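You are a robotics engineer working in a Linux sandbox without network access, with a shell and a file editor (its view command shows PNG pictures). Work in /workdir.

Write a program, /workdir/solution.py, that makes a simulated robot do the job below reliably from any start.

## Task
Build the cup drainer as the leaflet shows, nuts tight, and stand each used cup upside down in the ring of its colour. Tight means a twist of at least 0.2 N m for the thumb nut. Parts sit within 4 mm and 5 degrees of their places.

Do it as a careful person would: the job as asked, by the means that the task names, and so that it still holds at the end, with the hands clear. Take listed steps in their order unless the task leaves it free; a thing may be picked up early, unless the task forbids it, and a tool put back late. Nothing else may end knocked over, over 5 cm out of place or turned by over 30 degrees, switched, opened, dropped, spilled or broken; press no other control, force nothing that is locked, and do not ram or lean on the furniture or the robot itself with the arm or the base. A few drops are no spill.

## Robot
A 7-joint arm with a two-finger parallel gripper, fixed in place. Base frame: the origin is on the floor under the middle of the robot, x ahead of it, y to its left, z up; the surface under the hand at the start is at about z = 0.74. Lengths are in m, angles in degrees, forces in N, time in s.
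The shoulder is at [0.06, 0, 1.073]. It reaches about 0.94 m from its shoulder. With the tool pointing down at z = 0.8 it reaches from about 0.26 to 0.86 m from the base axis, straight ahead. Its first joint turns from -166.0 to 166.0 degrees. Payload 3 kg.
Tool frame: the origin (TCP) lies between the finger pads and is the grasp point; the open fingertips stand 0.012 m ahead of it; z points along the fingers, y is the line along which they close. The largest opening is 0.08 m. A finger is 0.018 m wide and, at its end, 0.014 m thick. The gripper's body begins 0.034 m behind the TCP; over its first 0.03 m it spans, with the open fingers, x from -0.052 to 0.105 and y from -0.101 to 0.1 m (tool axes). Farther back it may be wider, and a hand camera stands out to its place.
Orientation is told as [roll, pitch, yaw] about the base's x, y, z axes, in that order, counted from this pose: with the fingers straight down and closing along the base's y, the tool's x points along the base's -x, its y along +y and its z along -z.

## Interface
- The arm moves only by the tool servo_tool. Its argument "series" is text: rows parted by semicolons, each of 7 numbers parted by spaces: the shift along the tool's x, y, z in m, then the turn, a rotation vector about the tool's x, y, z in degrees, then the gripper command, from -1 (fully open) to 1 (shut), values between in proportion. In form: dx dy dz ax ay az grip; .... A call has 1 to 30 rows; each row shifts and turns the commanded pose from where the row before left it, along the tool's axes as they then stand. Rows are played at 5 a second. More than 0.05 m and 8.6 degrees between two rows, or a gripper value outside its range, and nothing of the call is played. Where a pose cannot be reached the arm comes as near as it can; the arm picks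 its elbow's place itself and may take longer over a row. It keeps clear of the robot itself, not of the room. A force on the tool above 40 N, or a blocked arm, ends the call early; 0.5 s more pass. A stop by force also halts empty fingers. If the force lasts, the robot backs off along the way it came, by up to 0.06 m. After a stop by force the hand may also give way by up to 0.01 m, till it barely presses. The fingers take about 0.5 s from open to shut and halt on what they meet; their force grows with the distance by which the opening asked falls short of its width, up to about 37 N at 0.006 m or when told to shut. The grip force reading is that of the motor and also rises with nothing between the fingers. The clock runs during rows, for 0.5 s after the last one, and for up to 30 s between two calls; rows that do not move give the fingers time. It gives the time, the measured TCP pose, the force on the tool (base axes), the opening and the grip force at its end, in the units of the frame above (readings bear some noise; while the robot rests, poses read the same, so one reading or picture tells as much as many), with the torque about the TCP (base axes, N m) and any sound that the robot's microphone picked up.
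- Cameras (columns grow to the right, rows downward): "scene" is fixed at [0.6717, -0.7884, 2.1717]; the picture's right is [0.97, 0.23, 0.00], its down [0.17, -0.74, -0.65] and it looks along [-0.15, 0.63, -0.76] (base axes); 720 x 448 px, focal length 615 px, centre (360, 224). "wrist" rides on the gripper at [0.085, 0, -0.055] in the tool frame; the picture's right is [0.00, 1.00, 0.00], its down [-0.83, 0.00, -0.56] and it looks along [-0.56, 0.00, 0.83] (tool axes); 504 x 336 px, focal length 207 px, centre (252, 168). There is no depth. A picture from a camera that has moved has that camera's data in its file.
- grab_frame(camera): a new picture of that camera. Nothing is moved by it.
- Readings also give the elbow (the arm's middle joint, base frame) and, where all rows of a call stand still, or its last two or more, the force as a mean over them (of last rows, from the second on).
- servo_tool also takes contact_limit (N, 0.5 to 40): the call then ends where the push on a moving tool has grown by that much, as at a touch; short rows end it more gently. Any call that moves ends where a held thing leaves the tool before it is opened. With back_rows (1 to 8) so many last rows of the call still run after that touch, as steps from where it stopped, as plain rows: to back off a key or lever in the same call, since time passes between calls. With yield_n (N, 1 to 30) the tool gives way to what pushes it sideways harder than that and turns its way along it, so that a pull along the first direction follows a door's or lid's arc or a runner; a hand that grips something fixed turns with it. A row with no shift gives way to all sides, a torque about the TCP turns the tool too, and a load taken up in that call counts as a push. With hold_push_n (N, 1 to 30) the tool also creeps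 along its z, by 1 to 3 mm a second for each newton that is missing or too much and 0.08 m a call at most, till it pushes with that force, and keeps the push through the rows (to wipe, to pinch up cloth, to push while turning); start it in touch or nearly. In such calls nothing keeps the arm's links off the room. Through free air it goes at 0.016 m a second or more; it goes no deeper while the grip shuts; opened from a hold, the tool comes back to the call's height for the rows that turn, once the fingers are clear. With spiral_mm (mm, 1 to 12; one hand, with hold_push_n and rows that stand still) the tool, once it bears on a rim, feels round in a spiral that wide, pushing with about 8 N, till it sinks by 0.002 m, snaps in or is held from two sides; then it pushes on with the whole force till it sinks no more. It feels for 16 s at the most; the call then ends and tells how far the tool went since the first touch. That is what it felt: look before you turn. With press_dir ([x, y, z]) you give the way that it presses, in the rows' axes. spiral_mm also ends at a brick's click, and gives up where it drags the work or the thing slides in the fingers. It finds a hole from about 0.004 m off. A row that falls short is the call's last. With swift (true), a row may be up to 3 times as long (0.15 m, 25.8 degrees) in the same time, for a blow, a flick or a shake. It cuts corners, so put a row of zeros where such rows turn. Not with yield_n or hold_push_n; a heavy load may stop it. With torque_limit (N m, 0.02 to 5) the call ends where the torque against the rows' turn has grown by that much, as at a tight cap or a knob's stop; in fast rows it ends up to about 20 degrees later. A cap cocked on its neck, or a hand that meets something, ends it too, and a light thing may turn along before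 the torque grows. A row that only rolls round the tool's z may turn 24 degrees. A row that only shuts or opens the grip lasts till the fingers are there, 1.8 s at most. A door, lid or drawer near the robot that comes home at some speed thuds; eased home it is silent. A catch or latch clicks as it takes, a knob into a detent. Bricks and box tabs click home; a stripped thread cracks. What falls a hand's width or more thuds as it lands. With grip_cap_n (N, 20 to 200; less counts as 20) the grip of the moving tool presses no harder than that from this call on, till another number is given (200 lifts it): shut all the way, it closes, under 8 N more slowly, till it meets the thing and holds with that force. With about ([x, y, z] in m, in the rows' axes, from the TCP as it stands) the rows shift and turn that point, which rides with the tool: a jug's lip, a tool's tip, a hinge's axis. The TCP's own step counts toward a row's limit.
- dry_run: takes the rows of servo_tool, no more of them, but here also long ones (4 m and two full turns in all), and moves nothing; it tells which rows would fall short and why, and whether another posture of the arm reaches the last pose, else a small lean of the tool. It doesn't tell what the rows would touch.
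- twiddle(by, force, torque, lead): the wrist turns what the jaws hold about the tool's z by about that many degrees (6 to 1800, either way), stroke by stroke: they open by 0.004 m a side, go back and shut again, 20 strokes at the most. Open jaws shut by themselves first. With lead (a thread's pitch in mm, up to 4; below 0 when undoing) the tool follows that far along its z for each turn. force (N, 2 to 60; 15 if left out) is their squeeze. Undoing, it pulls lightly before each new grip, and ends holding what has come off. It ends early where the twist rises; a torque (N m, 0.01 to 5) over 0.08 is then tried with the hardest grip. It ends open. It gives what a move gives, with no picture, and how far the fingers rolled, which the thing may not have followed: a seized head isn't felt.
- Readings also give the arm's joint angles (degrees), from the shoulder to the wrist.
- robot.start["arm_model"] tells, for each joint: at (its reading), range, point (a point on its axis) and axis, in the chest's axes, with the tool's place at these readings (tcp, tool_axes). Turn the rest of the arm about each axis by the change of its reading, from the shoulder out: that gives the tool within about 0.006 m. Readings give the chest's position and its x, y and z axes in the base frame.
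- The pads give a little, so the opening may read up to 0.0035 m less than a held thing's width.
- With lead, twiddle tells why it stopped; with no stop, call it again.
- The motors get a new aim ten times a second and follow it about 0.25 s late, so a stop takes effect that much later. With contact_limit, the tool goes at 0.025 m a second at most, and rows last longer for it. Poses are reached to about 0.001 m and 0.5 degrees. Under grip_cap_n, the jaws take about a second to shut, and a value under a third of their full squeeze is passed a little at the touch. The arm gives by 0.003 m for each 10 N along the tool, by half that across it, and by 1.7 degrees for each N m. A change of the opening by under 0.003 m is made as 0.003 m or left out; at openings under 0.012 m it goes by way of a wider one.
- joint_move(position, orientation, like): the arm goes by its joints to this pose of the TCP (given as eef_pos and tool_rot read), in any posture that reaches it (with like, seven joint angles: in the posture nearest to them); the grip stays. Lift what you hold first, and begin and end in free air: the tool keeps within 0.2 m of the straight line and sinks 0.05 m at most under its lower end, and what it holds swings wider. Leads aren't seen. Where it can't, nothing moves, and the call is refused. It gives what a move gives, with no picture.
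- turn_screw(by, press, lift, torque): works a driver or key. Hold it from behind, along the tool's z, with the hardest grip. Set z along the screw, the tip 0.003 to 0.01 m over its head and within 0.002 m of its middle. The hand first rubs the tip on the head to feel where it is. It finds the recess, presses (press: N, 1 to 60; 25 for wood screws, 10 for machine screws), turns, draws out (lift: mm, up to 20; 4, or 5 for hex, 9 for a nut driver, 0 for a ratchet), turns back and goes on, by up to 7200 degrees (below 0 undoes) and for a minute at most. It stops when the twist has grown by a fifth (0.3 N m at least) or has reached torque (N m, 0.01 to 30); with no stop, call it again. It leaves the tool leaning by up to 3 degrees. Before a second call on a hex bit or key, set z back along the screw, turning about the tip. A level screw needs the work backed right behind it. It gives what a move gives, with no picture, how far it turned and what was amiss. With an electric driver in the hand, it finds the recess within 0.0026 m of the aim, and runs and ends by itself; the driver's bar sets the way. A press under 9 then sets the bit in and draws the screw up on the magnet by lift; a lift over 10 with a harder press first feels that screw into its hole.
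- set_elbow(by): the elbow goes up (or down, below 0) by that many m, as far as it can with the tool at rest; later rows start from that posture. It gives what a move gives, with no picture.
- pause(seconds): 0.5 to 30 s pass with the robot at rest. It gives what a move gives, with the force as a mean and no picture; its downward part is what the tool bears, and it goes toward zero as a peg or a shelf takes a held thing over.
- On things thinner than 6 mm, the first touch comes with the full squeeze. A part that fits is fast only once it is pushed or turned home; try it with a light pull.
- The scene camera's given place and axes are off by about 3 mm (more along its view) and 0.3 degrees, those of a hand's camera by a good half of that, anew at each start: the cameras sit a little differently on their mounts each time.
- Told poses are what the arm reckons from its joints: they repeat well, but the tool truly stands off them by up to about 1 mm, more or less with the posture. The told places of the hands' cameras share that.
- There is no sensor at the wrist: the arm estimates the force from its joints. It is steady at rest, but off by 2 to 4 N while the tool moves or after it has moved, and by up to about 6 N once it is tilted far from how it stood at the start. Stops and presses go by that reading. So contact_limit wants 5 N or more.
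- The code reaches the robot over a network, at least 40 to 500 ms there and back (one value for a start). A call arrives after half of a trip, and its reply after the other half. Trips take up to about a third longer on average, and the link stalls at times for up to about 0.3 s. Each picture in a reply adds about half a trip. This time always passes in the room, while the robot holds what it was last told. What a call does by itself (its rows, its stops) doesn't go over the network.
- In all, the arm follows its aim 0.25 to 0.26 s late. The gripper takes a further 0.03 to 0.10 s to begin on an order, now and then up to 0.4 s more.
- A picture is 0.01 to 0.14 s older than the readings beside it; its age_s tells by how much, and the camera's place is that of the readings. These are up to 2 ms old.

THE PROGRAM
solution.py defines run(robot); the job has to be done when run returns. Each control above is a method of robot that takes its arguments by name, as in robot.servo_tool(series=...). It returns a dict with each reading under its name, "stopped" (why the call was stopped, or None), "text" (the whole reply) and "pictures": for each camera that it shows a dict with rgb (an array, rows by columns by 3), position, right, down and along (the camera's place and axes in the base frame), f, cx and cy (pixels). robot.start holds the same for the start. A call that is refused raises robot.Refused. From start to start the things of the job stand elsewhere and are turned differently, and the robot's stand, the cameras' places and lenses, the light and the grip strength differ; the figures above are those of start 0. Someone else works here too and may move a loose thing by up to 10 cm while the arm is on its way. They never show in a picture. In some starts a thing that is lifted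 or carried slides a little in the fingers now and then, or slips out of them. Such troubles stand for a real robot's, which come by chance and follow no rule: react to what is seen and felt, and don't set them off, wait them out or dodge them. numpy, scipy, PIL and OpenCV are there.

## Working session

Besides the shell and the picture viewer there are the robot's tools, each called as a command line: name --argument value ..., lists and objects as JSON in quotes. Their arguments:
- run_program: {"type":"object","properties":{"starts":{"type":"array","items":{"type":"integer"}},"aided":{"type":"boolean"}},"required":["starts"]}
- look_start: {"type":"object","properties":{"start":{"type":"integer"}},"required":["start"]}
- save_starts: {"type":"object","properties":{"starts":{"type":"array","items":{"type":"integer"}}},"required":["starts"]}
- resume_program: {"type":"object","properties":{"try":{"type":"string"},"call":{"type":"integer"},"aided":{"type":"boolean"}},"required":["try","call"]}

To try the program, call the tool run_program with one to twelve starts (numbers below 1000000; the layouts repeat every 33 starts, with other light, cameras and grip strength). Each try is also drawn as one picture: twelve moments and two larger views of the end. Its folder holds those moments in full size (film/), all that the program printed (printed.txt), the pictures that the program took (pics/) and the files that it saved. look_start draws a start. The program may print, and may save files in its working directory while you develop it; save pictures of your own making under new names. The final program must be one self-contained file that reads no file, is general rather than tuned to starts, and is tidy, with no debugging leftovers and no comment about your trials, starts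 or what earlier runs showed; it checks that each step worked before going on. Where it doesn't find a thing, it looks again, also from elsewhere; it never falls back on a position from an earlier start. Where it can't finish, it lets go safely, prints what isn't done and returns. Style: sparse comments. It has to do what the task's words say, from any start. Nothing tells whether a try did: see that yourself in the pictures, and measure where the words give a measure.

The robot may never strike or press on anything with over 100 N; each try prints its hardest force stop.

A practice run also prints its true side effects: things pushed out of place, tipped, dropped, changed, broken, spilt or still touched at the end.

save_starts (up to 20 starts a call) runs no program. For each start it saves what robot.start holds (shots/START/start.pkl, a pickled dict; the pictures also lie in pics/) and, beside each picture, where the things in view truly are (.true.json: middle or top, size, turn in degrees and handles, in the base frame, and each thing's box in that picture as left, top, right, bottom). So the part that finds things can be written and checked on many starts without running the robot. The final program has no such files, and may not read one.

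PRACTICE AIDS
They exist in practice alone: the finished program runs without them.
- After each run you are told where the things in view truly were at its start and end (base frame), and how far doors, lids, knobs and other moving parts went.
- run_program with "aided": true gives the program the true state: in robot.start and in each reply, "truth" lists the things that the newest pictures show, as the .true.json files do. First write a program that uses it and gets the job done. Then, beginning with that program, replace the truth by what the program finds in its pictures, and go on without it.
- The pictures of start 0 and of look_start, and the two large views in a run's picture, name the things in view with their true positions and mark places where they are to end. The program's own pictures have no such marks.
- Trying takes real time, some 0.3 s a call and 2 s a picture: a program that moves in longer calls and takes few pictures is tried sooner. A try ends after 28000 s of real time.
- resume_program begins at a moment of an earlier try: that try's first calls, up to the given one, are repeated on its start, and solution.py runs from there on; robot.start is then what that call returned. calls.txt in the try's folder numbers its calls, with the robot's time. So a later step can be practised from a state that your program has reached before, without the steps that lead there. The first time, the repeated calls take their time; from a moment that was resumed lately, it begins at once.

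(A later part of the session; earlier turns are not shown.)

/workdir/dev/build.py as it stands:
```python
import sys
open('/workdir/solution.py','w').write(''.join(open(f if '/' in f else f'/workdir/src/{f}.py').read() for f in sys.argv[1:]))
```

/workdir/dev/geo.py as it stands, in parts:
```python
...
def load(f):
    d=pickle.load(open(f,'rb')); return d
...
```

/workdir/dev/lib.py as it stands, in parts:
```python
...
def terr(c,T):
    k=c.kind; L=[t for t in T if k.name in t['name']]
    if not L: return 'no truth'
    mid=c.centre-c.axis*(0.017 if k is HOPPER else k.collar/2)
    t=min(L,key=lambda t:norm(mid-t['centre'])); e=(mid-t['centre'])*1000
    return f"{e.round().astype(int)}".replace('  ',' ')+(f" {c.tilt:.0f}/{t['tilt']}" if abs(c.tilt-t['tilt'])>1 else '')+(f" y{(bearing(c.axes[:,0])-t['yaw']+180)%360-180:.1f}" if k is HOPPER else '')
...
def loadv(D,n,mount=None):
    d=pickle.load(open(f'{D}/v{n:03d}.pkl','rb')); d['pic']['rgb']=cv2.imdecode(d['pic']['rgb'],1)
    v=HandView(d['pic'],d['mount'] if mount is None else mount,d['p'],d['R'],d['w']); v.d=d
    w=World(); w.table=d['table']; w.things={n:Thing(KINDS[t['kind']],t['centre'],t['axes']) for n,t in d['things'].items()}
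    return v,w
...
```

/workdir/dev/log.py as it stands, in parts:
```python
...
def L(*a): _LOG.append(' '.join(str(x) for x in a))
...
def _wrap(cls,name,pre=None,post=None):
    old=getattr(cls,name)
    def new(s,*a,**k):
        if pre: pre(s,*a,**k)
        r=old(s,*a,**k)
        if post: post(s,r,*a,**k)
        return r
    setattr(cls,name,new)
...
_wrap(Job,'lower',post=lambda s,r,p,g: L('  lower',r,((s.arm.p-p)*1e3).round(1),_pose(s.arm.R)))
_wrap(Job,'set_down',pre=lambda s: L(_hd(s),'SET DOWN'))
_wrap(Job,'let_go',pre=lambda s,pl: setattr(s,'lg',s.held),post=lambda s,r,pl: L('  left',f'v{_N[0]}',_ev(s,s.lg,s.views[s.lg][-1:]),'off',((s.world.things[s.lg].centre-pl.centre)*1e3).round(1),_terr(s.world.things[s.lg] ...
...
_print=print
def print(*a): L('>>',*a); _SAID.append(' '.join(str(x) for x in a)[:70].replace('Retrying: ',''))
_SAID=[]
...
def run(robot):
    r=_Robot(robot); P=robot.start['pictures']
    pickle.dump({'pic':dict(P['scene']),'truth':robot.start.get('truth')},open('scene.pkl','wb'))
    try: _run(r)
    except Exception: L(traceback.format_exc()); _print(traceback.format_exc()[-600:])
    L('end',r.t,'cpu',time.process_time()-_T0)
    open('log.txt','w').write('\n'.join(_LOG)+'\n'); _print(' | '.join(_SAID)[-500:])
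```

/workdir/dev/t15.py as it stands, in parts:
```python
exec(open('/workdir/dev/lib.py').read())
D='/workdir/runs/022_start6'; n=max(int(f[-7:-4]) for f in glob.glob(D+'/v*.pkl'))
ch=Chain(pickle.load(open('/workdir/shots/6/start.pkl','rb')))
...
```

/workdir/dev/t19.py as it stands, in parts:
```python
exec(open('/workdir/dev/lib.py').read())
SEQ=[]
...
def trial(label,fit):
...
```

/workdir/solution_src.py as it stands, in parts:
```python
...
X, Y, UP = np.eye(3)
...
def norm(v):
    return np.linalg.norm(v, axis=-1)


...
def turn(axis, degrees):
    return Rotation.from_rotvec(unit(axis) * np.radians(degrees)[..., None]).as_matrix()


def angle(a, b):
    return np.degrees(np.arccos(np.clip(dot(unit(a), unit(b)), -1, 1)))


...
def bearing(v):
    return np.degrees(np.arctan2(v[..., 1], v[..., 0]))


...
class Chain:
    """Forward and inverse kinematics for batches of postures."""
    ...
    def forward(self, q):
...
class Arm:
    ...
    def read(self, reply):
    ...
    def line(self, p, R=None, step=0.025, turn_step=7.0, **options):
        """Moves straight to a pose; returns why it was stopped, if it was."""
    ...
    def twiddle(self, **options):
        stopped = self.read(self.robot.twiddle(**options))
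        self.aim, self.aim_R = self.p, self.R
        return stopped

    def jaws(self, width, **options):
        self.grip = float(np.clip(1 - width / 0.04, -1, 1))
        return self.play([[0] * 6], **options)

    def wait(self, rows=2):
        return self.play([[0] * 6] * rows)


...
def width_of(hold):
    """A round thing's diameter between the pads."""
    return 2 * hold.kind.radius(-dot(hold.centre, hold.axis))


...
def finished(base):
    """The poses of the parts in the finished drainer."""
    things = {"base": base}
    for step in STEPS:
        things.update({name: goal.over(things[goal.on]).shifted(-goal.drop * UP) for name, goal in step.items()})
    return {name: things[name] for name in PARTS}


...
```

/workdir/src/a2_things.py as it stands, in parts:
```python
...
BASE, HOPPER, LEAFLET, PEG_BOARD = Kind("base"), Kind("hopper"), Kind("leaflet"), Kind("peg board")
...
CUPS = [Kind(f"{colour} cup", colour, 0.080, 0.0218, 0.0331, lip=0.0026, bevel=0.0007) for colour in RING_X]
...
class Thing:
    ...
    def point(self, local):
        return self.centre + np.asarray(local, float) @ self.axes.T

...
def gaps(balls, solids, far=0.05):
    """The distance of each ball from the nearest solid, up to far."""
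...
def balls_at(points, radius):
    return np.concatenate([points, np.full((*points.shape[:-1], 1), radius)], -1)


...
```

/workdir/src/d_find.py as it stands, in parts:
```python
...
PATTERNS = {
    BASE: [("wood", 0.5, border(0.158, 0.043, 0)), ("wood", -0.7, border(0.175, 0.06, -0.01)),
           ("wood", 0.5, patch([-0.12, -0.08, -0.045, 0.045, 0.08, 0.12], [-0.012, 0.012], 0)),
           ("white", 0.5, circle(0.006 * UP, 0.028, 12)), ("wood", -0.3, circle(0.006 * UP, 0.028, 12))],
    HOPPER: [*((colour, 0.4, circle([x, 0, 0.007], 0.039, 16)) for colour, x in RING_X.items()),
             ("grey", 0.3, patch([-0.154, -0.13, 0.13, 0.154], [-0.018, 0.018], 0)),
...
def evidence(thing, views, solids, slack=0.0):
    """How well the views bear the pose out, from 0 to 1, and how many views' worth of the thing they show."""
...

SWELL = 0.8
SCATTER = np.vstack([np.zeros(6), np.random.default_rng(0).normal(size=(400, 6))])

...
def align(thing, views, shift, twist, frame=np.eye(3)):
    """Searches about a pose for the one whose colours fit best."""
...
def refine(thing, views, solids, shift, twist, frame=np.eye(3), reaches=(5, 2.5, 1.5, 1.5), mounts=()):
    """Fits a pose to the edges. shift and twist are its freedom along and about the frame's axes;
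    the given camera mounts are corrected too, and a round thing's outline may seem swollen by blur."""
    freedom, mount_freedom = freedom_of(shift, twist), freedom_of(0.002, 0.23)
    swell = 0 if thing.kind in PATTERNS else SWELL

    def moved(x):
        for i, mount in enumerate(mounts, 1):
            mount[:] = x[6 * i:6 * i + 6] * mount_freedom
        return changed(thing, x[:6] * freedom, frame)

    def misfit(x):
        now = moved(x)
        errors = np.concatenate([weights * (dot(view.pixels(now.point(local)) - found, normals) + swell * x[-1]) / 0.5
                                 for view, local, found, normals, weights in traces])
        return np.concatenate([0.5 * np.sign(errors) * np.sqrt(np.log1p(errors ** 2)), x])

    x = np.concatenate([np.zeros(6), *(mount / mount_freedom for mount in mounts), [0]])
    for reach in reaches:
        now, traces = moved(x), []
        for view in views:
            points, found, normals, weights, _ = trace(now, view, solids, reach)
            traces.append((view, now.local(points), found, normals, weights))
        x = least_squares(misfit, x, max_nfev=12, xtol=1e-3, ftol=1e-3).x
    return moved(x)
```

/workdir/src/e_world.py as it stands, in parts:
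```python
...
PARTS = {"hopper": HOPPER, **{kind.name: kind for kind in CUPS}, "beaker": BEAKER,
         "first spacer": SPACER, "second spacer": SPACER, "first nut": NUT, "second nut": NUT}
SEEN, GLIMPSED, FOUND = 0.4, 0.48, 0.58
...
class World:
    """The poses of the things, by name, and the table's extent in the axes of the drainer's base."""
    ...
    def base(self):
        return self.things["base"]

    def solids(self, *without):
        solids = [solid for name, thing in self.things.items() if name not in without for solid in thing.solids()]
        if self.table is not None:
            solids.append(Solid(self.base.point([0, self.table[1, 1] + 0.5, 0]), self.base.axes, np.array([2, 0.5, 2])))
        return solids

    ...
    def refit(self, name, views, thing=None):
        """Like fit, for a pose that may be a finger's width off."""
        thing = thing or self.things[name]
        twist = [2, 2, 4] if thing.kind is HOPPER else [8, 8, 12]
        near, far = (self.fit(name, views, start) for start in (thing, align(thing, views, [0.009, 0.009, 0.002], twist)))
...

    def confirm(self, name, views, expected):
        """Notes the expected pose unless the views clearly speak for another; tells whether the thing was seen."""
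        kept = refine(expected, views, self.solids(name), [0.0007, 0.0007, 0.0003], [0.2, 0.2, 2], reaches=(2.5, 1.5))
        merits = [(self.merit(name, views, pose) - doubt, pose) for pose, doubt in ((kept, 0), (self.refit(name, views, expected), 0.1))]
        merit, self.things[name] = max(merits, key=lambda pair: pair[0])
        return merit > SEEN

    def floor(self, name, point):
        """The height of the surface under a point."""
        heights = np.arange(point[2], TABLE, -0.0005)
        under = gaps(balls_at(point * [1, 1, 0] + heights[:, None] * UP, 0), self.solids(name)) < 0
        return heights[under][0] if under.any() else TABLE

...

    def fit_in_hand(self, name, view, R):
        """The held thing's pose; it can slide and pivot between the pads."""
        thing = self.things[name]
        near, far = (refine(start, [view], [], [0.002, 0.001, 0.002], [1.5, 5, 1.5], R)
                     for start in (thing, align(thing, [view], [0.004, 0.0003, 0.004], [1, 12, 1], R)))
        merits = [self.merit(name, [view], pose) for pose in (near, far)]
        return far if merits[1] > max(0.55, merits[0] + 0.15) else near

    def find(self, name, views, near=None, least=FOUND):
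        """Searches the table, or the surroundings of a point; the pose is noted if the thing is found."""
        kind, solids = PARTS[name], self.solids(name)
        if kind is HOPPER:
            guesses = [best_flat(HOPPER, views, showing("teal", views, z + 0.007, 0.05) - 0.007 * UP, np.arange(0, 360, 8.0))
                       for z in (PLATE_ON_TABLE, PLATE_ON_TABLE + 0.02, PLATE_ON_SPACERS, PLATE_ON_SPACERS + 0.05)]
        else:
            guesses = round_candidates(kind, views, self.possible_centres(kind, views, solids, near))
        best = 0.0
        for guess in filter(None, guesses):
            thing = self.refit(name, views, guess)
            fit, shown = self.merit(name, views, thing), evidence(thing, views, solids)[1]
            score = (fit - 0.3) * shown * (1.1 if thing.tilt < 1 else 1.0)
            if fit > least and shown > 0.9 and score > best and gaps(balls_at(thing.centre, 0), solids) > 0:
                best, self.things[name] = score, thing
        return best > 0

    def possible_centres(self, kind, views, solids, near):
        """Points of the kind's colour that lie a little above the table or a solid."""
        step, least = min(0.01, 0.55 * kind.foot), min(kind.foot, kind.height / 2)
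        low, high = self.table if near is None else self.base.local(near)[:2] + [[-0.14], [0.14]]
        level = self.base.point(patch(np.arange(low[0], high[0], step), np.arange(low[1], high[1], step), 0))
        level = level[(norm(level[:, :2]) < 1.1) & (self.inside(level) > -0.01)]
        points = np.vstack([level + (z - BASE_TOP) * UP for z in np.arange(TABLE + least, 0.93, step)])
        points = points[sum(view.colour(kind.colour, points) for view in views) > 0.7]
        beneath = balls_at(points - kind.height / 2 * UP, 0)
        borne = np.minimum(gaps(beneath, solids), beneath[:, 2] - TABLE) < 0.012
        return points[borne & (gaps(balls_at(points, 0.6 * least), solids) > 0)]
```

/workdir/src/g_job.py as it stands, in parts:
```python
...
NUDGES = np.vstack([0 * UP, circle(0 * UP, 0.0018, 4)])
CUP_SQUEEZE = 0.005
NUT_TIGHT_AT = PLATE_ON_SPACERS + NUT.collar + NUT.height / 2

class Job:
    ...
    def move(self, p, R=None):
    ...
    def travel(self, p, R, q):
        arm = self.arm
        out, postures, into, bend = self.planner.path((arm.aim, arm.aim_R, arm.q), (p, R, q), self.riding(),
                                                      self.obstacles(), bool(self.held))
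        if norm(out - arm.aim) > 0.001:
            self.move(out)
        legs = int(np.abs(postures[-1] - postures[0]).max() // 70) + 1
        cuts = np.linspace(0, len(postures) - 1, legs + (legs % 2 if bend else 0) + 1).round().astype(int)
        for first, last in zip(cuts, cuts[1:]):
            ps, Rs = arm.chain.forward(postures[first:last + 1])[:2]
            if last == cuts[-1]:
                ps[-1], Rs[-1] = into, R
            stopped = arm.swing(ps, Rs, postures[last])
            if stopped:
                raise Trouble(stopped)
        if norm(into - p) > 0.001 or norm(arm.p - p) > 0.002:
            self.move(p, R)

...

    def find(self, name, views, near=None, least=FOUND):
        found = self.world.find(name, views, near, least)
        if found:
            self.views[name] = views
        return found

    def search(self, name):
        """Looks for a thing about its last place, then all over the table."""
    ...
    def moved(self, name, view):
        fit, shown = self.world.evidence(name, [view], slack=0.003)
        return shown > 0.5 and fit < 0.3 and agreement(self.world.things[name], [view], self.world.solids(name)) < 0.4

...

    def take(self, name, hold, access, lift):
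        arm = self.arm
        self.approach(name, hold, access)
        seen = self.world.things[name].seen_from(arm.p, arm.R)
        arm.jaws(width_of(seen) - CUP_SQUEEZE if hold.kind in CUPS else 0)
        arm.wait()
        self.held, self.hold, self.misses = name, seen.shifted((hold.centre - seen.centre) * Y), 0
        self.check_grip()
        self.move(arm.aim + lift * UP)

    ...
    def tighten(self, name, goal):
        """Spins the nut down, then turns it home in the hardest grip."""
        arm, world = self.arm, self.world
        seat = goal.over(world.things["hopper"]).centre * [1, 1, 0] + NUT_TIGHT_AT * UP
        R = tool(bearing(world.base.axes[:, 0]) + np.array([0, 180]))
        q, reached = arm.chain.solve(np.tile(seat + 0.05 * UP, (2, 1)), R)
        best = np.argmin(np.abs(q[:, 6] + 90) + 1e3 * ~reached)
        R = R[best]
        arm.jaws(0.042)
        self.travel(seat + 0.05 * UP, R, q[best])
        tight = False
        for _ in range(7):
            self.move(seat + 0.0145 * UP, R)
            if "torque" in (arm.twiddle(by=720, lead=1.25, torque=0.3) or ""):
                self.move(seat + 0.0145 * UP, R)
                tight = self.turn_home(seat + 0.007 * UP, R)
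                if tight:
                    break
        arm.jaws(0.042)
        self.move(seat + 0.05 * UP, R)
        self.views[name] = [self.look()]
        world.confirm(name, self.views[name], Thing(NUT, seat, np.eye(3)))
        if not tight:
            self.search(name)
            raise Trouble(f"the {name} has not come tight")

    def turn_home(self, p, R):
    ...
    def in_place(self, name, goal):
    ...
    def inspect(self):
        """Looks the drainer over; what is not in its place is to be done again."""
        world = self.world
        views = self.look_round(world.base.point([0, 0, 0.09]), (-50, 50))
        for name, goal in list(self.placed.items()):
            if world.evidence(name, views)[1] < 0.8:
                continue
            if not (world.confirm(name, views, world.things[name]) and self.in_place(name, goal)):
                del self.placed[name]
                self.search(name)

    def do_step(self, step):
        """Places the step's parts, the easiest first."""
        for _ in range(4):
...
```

```bash
cd /workdir; python - <<'E'
p='src/e_world.py'; s=open(p).read()
a=s.index("    def confirm(self"); b=s.index("    def floor(self")
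s=s[:a]+'''    def confirm(self, name, views, expected):
        """Tells whether the views bear the expected pose out, and notes the pose that they speak for."""
        kept = refine(expected, views, self.solids(name), [0.0007, 0.0007, 0.0003], [0.2, 0.2, 2], reaches=(2.5, 1.5))
        free = self.refit(name, views, expected)
        borne_out = self.merit(name, views, kept) > max(SEEN, self.merit(name, views, free) - 0.15)
        self.things[name] = kept if borne_out else free
        return borne_out

'''+s[b:]
a=s.index("    def fit_in_hand(self"); b=s.index("    def find(self")
s=s[:a]+'''    def fit_in_hand(self, name, view, R):
        """The held thing's pose; that it has slid or pivoted between the pads needs good evidence."""
        thing = self.things[name]
        starts = [thing] + [align(thing, [view], [0.004, 0.0003, 0.004], [1, pivot, 1], R) for pivot in (1, 12)]

        def worth(pose):
            merit = self.merit(name, [view], pose)
            change = 0.1 + 10 * norm(pose.centre - thing.centre) + 0.012 * angle(pose.axis, thing.axis)
            return merit if pose is thing else (merit - change) * (merit > GLIMPSED)

        return max([thing] + [refine(start, [view], [], [0.002, 0.001, 0.002], [1.5, 3, 1.5], R) for start in starts], key=worth)

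'''+s[b:]
s=s.replace('''        kind, solids = PARTS[name], self.solids(name)
        if kind is HOPPER:''','''        kind, solids = PARTS[name], self.solids(name)
        bulky = [solid for solid in solids if solid.half[0] > 0.005]
        if kind is HOPPER:''')
s=s.replace("self.possible_centres(kind, views, solids, near))","self.possible_centres(kind, views, solids, bulky, near))")
s=s.replace("for guess in filter(None, guesses):","for guess in filter(None, guesses + [self.things.get(name)]):")
s=s.replace("gaps(balls_at(thing.centre, 0), solids) > 0:","gaps(balls_at(thing.centre, 0), bulky) > 0:")
s=s.replace("def possible_centres(self, kind, views, solids, near):","def possible_centres(self, kind, views, solids, bulky, near):")
s=s.replace("(gaps(balls_at(points, 0.6 * least), solids) > 0)]","(gaps(balls_at(points, 0.6 * least), bulky) > 0)]")
open(p,'w').write(s)

p='src/d_find.py'; s=open(p).read()
s=s.replace("SWELL = 0.8\n","").replace("swell = 0 if thing.kind in PATTERNS else SWELL","swell = 0 if thing.kind in PATTERNS else 0.8")
open(p,'w').write(s)

p='src/g_job.py'; s=open(p).read()
s=s.replace("CUP_SQUEEZE = 0.005\n","CUP_SQUEEZE = 9.0\n")
s=s.replace('''        arm.jaws(width_of(seen) - CUP_SQUEEZE if hold.kind in CUPS else 0)
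        arm.wait()
''','''        if hold.kind in CUPS:
            self.grip_gently(width_of(seen))
        else:
            arm.jaws(0)
            arm.wait()
''')
s=s.replace('''    def take(self, name''','''    def grip_gently(self, width):
        """Shuts a little further each time, till the squeeze is firm but well short of cracking a cup."""
        arm, ask = self.arm, width - 0.002
        for _ in range(4):
            arm.jaws(width + 0.004)
            arm.jaws(ask)
            arm.wait()
            if arm.squeeze > CUP_SQUEEZE:
                return
            ask -= min(0.0025, (CUP_SQUEEZE + 3.5 - arm.squeeze) / 3500)

    def take(self, name''')
s=s.replace('''        return shown > 0.5 and fit < 0.3''','''        return shown > 0.6 and fit < 0.3''')
s=s.replace('''            if world.evidence(name, views)[1] < 0.8:
                continue
            if not (world.confirm(name, views, world.things[name]) and self.in_place(name, goal)):
                del self.placed[name]
                self.search(name)
''','''            if world.evidence(name, views)[1] < 0.8:
                continue
            del self.placed[name]
            if not (world.confirm(name, views, world.things[name]) and self.in_place(name, goal)):
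                self.search(name)
            if self.in_place(name, goal):
                self.placed[name] = goal
''')
s=s.replace('''        best = np.argmin(np.abs(q[:, 6] + 90) + 1e3 * ~reached)
        R = R[best]
        arm.jaws(0.042)
        self.travel(seat + 0.05 * UP, R, q[best])
        tight = False
        for _ in range(7):
            self.move(seat + 0.0145 * UP, R)
            if "torque" in (arm.twiddle(by=720, lead=1.25, torque=0.3) or ""):
                self.move(seat + 0.0145 * UP, R)
                tight = self.turn_home(seat + 0.007 * UP, R)
                if tight:
                    break
''','''        best = np.argmin(np.abs(q[:, 6] + 90) + 1e3 * ~reached)
        R, q = R[best], q[best]
        arm.jaws(0.042)
        self.travel(seat + 0.05 * UP, R, q)
        tight = False
        for _ in range(7):
            self.move(seat + 0.0145 * UP, R)
            stopped = arm.twiddle(by=720, lead=1.25, torque=0.3)
            arm.jaws(0.042)
            self.move(seat + 0.0145 * UP, turn(UP, (arm.q[6] - q[6]) / 2) @ arm.R)
            self.move(seat + 0.0145 * UP, R)
            tight = "torque" in (stopped or "") and self.turn_home(seat + 0.007 * UP, R)
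            if tight:
                break
''')
s=s.replace('''        arm = self.arm
        arm.jaws(0.042)
        arm.line(p, turn(UP, 15)''','''        arm = self.arm
        arm.line(p, turn(UP, 15)''')
s=s.replace('''                break
        arm.jaws(0.042)
        self.move(seat + 0.05 * UP, R)''','''                break
        self.move(seat + 0.05 * UP, R)''')
open(p,'w').write(s)
p='dev/log.py'; s=open(p).read()
s=s.replace("_wrap(Job,'set_down'","_wrap(Arm,'jaws',post=lambda s,r,w: L('  jaws',f'{w*1e3:.1f}',s.width,s.squeeze) if s.squeeze>1.5 and w>0.03 else 0)\n_wrap(Job,'set_down'")
s=s.replace("_print(' | '.join(_SAID)[-500:])","_print(' | '.join(f'{x} x{_SAID.count(x)}' for x in dict.fromkeys(_SAID))[-400:])")
open(p,'w').write(s)
E
cat > dev/t20.py <<'E'
exec(open('/workdir/dev/t19.py').read())
trial('none',lambda w,n,v,R:w.things[n]); trial('new',World.fit_in_hand)
E
python dev/t20.py '022*,020*'; python - <<'E'
exec(open('/workdir/dev/lib.py').read())
ch=Chain(pickle.load(open('/workdir/shots/3/start.pkl','rb'))); q=np.array([[50,20,0,120,0,40,-90.],[50,20,0,120,0,40,-60]]); print(bearing(-ch.forward(q)[1][:,:,0]))
v,w=loadv('/workdir/runs/022_start6',26); print(w.evidence('second nut',[v],slack=0.003))
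v,w=loadv('/workdir/runs/022_start8',17); print(w.confirm('first spacer',[v],finished(w.base)['first spacer']),terr(w.things['first spacer'],v.d['truth']))
V=[loadv('/workdir/runs/022_start8',n)[0] for n in (19,20,21)]; del w.things['first spacer']; print(w.find('first spacer',V,w.base.point([-0.142,0,0])),terr(w.things['first spacer'],V[0].d['truth']))
E
python dev/t4.py '020*' 2>&1 | tail -8 | cut -c1-260
```

```text
37
none | bea 10 rms[0.8 0.6 0.8 0.2] max[1. 1. 1. 0.] | spa 24 rms[0.6 0.6 0.8 0.3] max[2. 1. 2. 1.] | nut 10 rms[0.8 0.4 0.5 0.2] max[1. 1. 1. 1.] | cup 24 rms[1.2 0.6 2.2 1.6] max[3. 1. 5. 4.]
new | bea 10 rms[0.8 0.6 0.7 0.3] max[1. 1. 1. 1.] | spa 24 rms[0.6 0.6 0.8 0.3] max[2. 1. 2. 1.] | nut 10 rms[0.8 0.4 0.5 0.4] max[1. 1. 1. 1.] | cup 24 rms[1.2 0.8 0.7 1.8] max[2. 2. 2. 4.]
[140.0046 110.0046]
(np.float64(0.0), np.float64(0.8136595384656656))
False [-4 -2 2] 9/0
True [ 0 -1 9]
Traceback (most recent call last):
  File "/workdir/dev/t4.py", line 11, in <module>
    PARTS['x']=k; S=w.solids(); second.append(max([w.merit('x',V,t)*(evidence(t,V,S)[1]>0.9) for t in [w.refit('x',V,g) for g in round_candidates(k,V,w.possible_centres(k,V,S,None))]]+[0])); del PARTS['x']
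                                                                                                                                                      ~~~~~~~~~~~~~~~~~~^^^^^^^^^^^^
TypeError: World.possible_centres() missing 1 required positional argument: 'near'
```

```bash
cd /workdir; ls; wc -l src/*; cat dev/mk.sh
```

```text
dev
pics
runs
shots
solution.py
solution_src.py
src
src_ctx3
start0
view
  175 src/a2_things.py
   59 src/a_head.py
  141 src/b_arm.py
   89 src/c_view.py
  294 src/d_find.py
  166 src/e_world.py
  284 src/f_plan.py
  488 src/g_job.py
 1696 total
cd /workdir; python dev/build.py a_head a2_things b_arm c_view d_find e_world f_plan g_job "$@"
```

```bash
cd /workdir; cat src/a_head.py src/a2_things.py
```

```text
"""Builds the cup drainer of the leaflet and stands the used cups upside down in its rings."""
from copy import copy
from dataclasses import dataclass, replace
from functools import cache, cached_property

import cv2
import numpy as np
from scipy.ndimage import map_coordinates
from scipy.optimize import least_squares
from scipy.spatial.transform import Rotation

X, Y, UP = np.eye(3)
FINGERS_DOWN = np.diag([-1.0, 1.0, -1.0])
CAMERA_AT = np.array([0.085, 0.0, -0.055])
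CAMERA_LOOK = np.array([-0.562, 0.0, 0.827])
TABLE = 0.740
BASE_TOP = 0.760


class Trouble(Exception):
    """A step went wrong; it may work when tried again."""


def norm(v):
    return np.linalg.norm(v, axis=-1)


def unit(v):
    return v / (norm(v)[..., None] + 1e-12)


def dot(a, b):
    return np.sum(a * b, axis=-1)


def turn(axis, degrees):
    return Rotation.from_rotvec(unit(axis) * np.radians(degrees)[..., None]).as_matrix()


def angle(a, b):
    return np.degrees(np.arccos(np.clip(dot(unit(a), unit(b)), -1, 1)))


def heading(degrees):
    a = np.radians(degrees)
    return np.stack([np.cos(a), np.sin(a), 0 * a], -1)


def bearing(v):
    return np.degrees(np.arctan2(v[..., 1], v[..., 0]))


def tool(yaw, tilt=0.0):
    """Tool axes; the camera points against the yaw, and a positive tilt lowers it."""
    return turn(UP, yaw) @ turn(Y, -np.asarray(tilt)) @ FINGERS_DOWN


def grid(*values):
    return [g.ravel() for g in np.meshgrid(*values, indexing="ij")]


# ---------------------------------------------------------------- the kit

ROD_X, ROD_TOP = 0.142, 0.893
PLATE_ON_TABLE, PLATE_ON_SPACERS = 0.782, 0.877
RING_X = {"orange": -0.082, "teal": 0.0, "green": 0.082}
LEAFLET_SLOPE = np.array([0.0, np.sin(np.radians(28)), np.cos(np.radians(28))])


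@dataclass(frozen=True)
class Kind:
    """A sort of thing; the round ones are cones about their local z, centred on the origin."""
    name: str
    colour: str = ""
    height: float = 0.0
    foot: float = 0.0
    top: float = 0.0
    lip: float = 0.0
    collar: float = 0.0
    bevel: float = 0.0

    def radius(self, z):
        return self.foot + (self.top - self.foot) * np.clip(z / self.height + 0.5, 0, 1)

    def depth(self, rise):
        """How far the lowest point lies under the centre when the axis has this upward part."""
        side, end = np.sqrt(np.maximum(0, 1 - rise ** 2)), self.height / 2
        return np.max([self.foot * side + end * rise, (self.top + self.lip) * side - end * rise,
                       0.6 * self.foot * side + (end + self.collar) * rise], 0)

    @property
    def lying_rise(self):
        return np.sin(np.arctan2(self.top + self.lip - self.foot, self.height))


BASE, HOPPER, LEAFLET, PEG_BOARD = Kind("base"), Kind("hopper"), Kind("leaflet"), Kind("peg board")
BEAKER = Kind("beaker", "grey", 0.070, 0.0241, 0.029)
SPACER = Kind("spacer", "black", 0.075, 0.0099, 0.0099)
NUT = Kind("nut", "black", 0.011, 0.0138, 0.0138, collar=0.004)
CUPS = [Kind(f"{colour} cup", colour, 0.080, 0.0218, 0.0331, lip=0.0026, bevel=0.0007) for colour in RING_X]


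def axes_about(axis):
    """Axes with the given z and a level y."""
    level = np.cross(UP, axis)
    y = unit(np.where(norm(level)[..., None] < 1e-6, Y, level))
    return np.stack([np.cross(y, axis), y, axis], -1)


@dataclass
class Thing:
    """A thing's pose, or a batch of poses. The origins of base and hopper lie in their top faces."""
    kind: Kind
    centre: np.ndarray
    axes: np.ndarray

    @property
    def axis(self):
        return self.axes[..., 2]

    @property
    def tilt(self):
        return angle(self.axis, UP)

    def __getitem__(self, index):
        return Thing(self.kind, self.centre[index], self.axes[index])

    def point(self, local):
        return self.centre + np.asarray(local, float) @ self.axes.T

    def local(self, points):
        return (points - self.centre) @ self.axes

    def seen_from(self, p, R):
        return Thing(self.kind, (self.centre - p) @ R, R.T @ self.axes)

    def carried_by(self, p, R):
        return Thing(self.kind, p + R @ self.centre, R @ self.axes)

    def shifted(self, by):
        return replace(self, centre=self.centre + by)

    def flipped(self):
        return replace(self, axes=self.axes * [-1, 1, -1])

    def solids(self):
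        kind = self.kind

        def box(centre, half, axes=np.eye(3)):
            return Solid(self.point(centre), self.axes @ axes, np.array(half))

        def post(x, y, z0, z1, radius, taper=0.0):
            return Solid(self.point([x, y, (z0 + z1) / 2]), self.axes, np.array([radius, radius, (z1 - z0) / 2]), taper)

        if kind is BASE:
            return [box([0, 0, -0.01], [0.165, 0.05, 0.01]), post(0, 0, 0, 0.006, 0.0305),
                    *(post(x, 0, 0, ROD_TOP - BASE_TOP, 0.004) for x in (-ROD_X, ROD_X))]
        if kind is HOPPER:
            return [box([0, 0, -0.021], [0.16, 0.025, 0.021]), box([0, 0, -0.015], [0.124, 0.042, 0.015]),
                    *(post(x, 0, 0, 0.008, 0.041) for x in RING_X.values())]
        if kind is PEG_BOARD:
            return [box([0, 0, 0.005], [0.095, 0.025, 0.005]), *(post(x, 0, 0, 0.026, 0.004) for x in (0.025, 0.075))]
        if kind is LEAFLET:
            back = np.cross(LEAFLET_SLOPE, X)
            return [box(0.145 * LEAFLET_SLOPE + 0.04 * back, [0.212, 0.04, 0.16], np.array([X, back, LEAFLET_SLOPE]).T)]
        wide = kind.top + kind.lip
        return [post(0, 0, -kind.height / 2, kind.height / 2, (kind.foot + wide) / 2, (wide - kind.foot) / kind.height)]

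    def balls(self):
        """Rows of centre and radius that roughly fill the thing."""
        kind = self.kind
        if kind is HOPPER:
            points, radius = patch(np.linspace(-0.142, 0.142, 13), [-0.02, 0.02], -0.02), 0.024
        else:
            radius = min(0.007, kind.height / 2)
            heights = np.linspace(-1, 1, int(kind.height / 0.02) + 2) * (kind.height / 2 - radius)
            points = np.vstack([circle(z * UP, kind.radius(z) + kind.lip - radius, int(kind.top / 0.003) + 2) for z in heights])
        return balls_at(self.point(points), radius)


@dataclass
class Solid:
    """A box or, with a taper, a cone about its local z."""
    centre: np.ndarray
    axes: np.ndarray
    half: np.ndarray
    taper: float = None

    def distance(self, points):
        local = (points - self.centre) @ self.axes
        if self.taper is None:
            gap = np.abs(local) - self.half
        else:
            radius = self.half[0] + self.taper * np.clip(local[..., 2], -self.half[2], self.half[2])
            gap = np.stack([norm(local[..., :2]) - radius, np.abs(local[..., 2]) - self.half[2]], -1)
        return norm(np.maximum(gap, 0)) + np.minimum(gap.max(-1), 0)

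    @cached_property
    def extent(self):
        return np.abs(self.axes) @ (self.half + np.array([1, 1, 0]) * (self.taper or 0) * self.half[2])


def gaps(balls, solids, far=0.05):
    """The distance of each ball from the nearest solid, up to far."""
    points, radii = balls[..., :3].reshape(-1, 3), balls[..., 3].ravel()
    result = np.full(len(points), far)
    low, high = (points - far - radii[:, None]).T.copy(), (points + far + radii[:, None]).T.copy()
    for solid in solids:
        near = np.arange(len(points))
        for k in (2, 0, 1):
            near = near[(low[k, near] < solid.centre[k] + solid.extent[k]) & (high[k, near] > solid.centre[k] - solid.extent[k])]
        result[near] = np.minimum(result[near], solid.distance(points[near]) - radii[near])
    return result.reshape(balls.shape[:-1])


def balls_at(points, radius):
    return np.concatenate([points, np.full((*points.shape[:-1], 1), radius)], -1)


def hidden(points, eye, solids):
    """Which of the points lie within a solid, behind it or nearly so."""
    rays = eye - points[..., None, :]
    steps = np.minimum(np.geomspace(0.004, 0.4, 42)[:, None], norm(rays)[..., None])
    probes = np.concatenate([points[..., None, :] + steps * unit(rays), np.minimum(0.05 * steps, 0.004)], -1)
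    return gaps(probes, solids, 0.001).min(-1) < 0


def patch(xs, ys, z):
    x, y = grid(xs, ys)
    return np.stack([x, y, 0 * x + z], 1)


def circle(centre, radius, n=24):
    return np.asarray(centre) + radius * heading(np.arange(n) * 360 / n)
```

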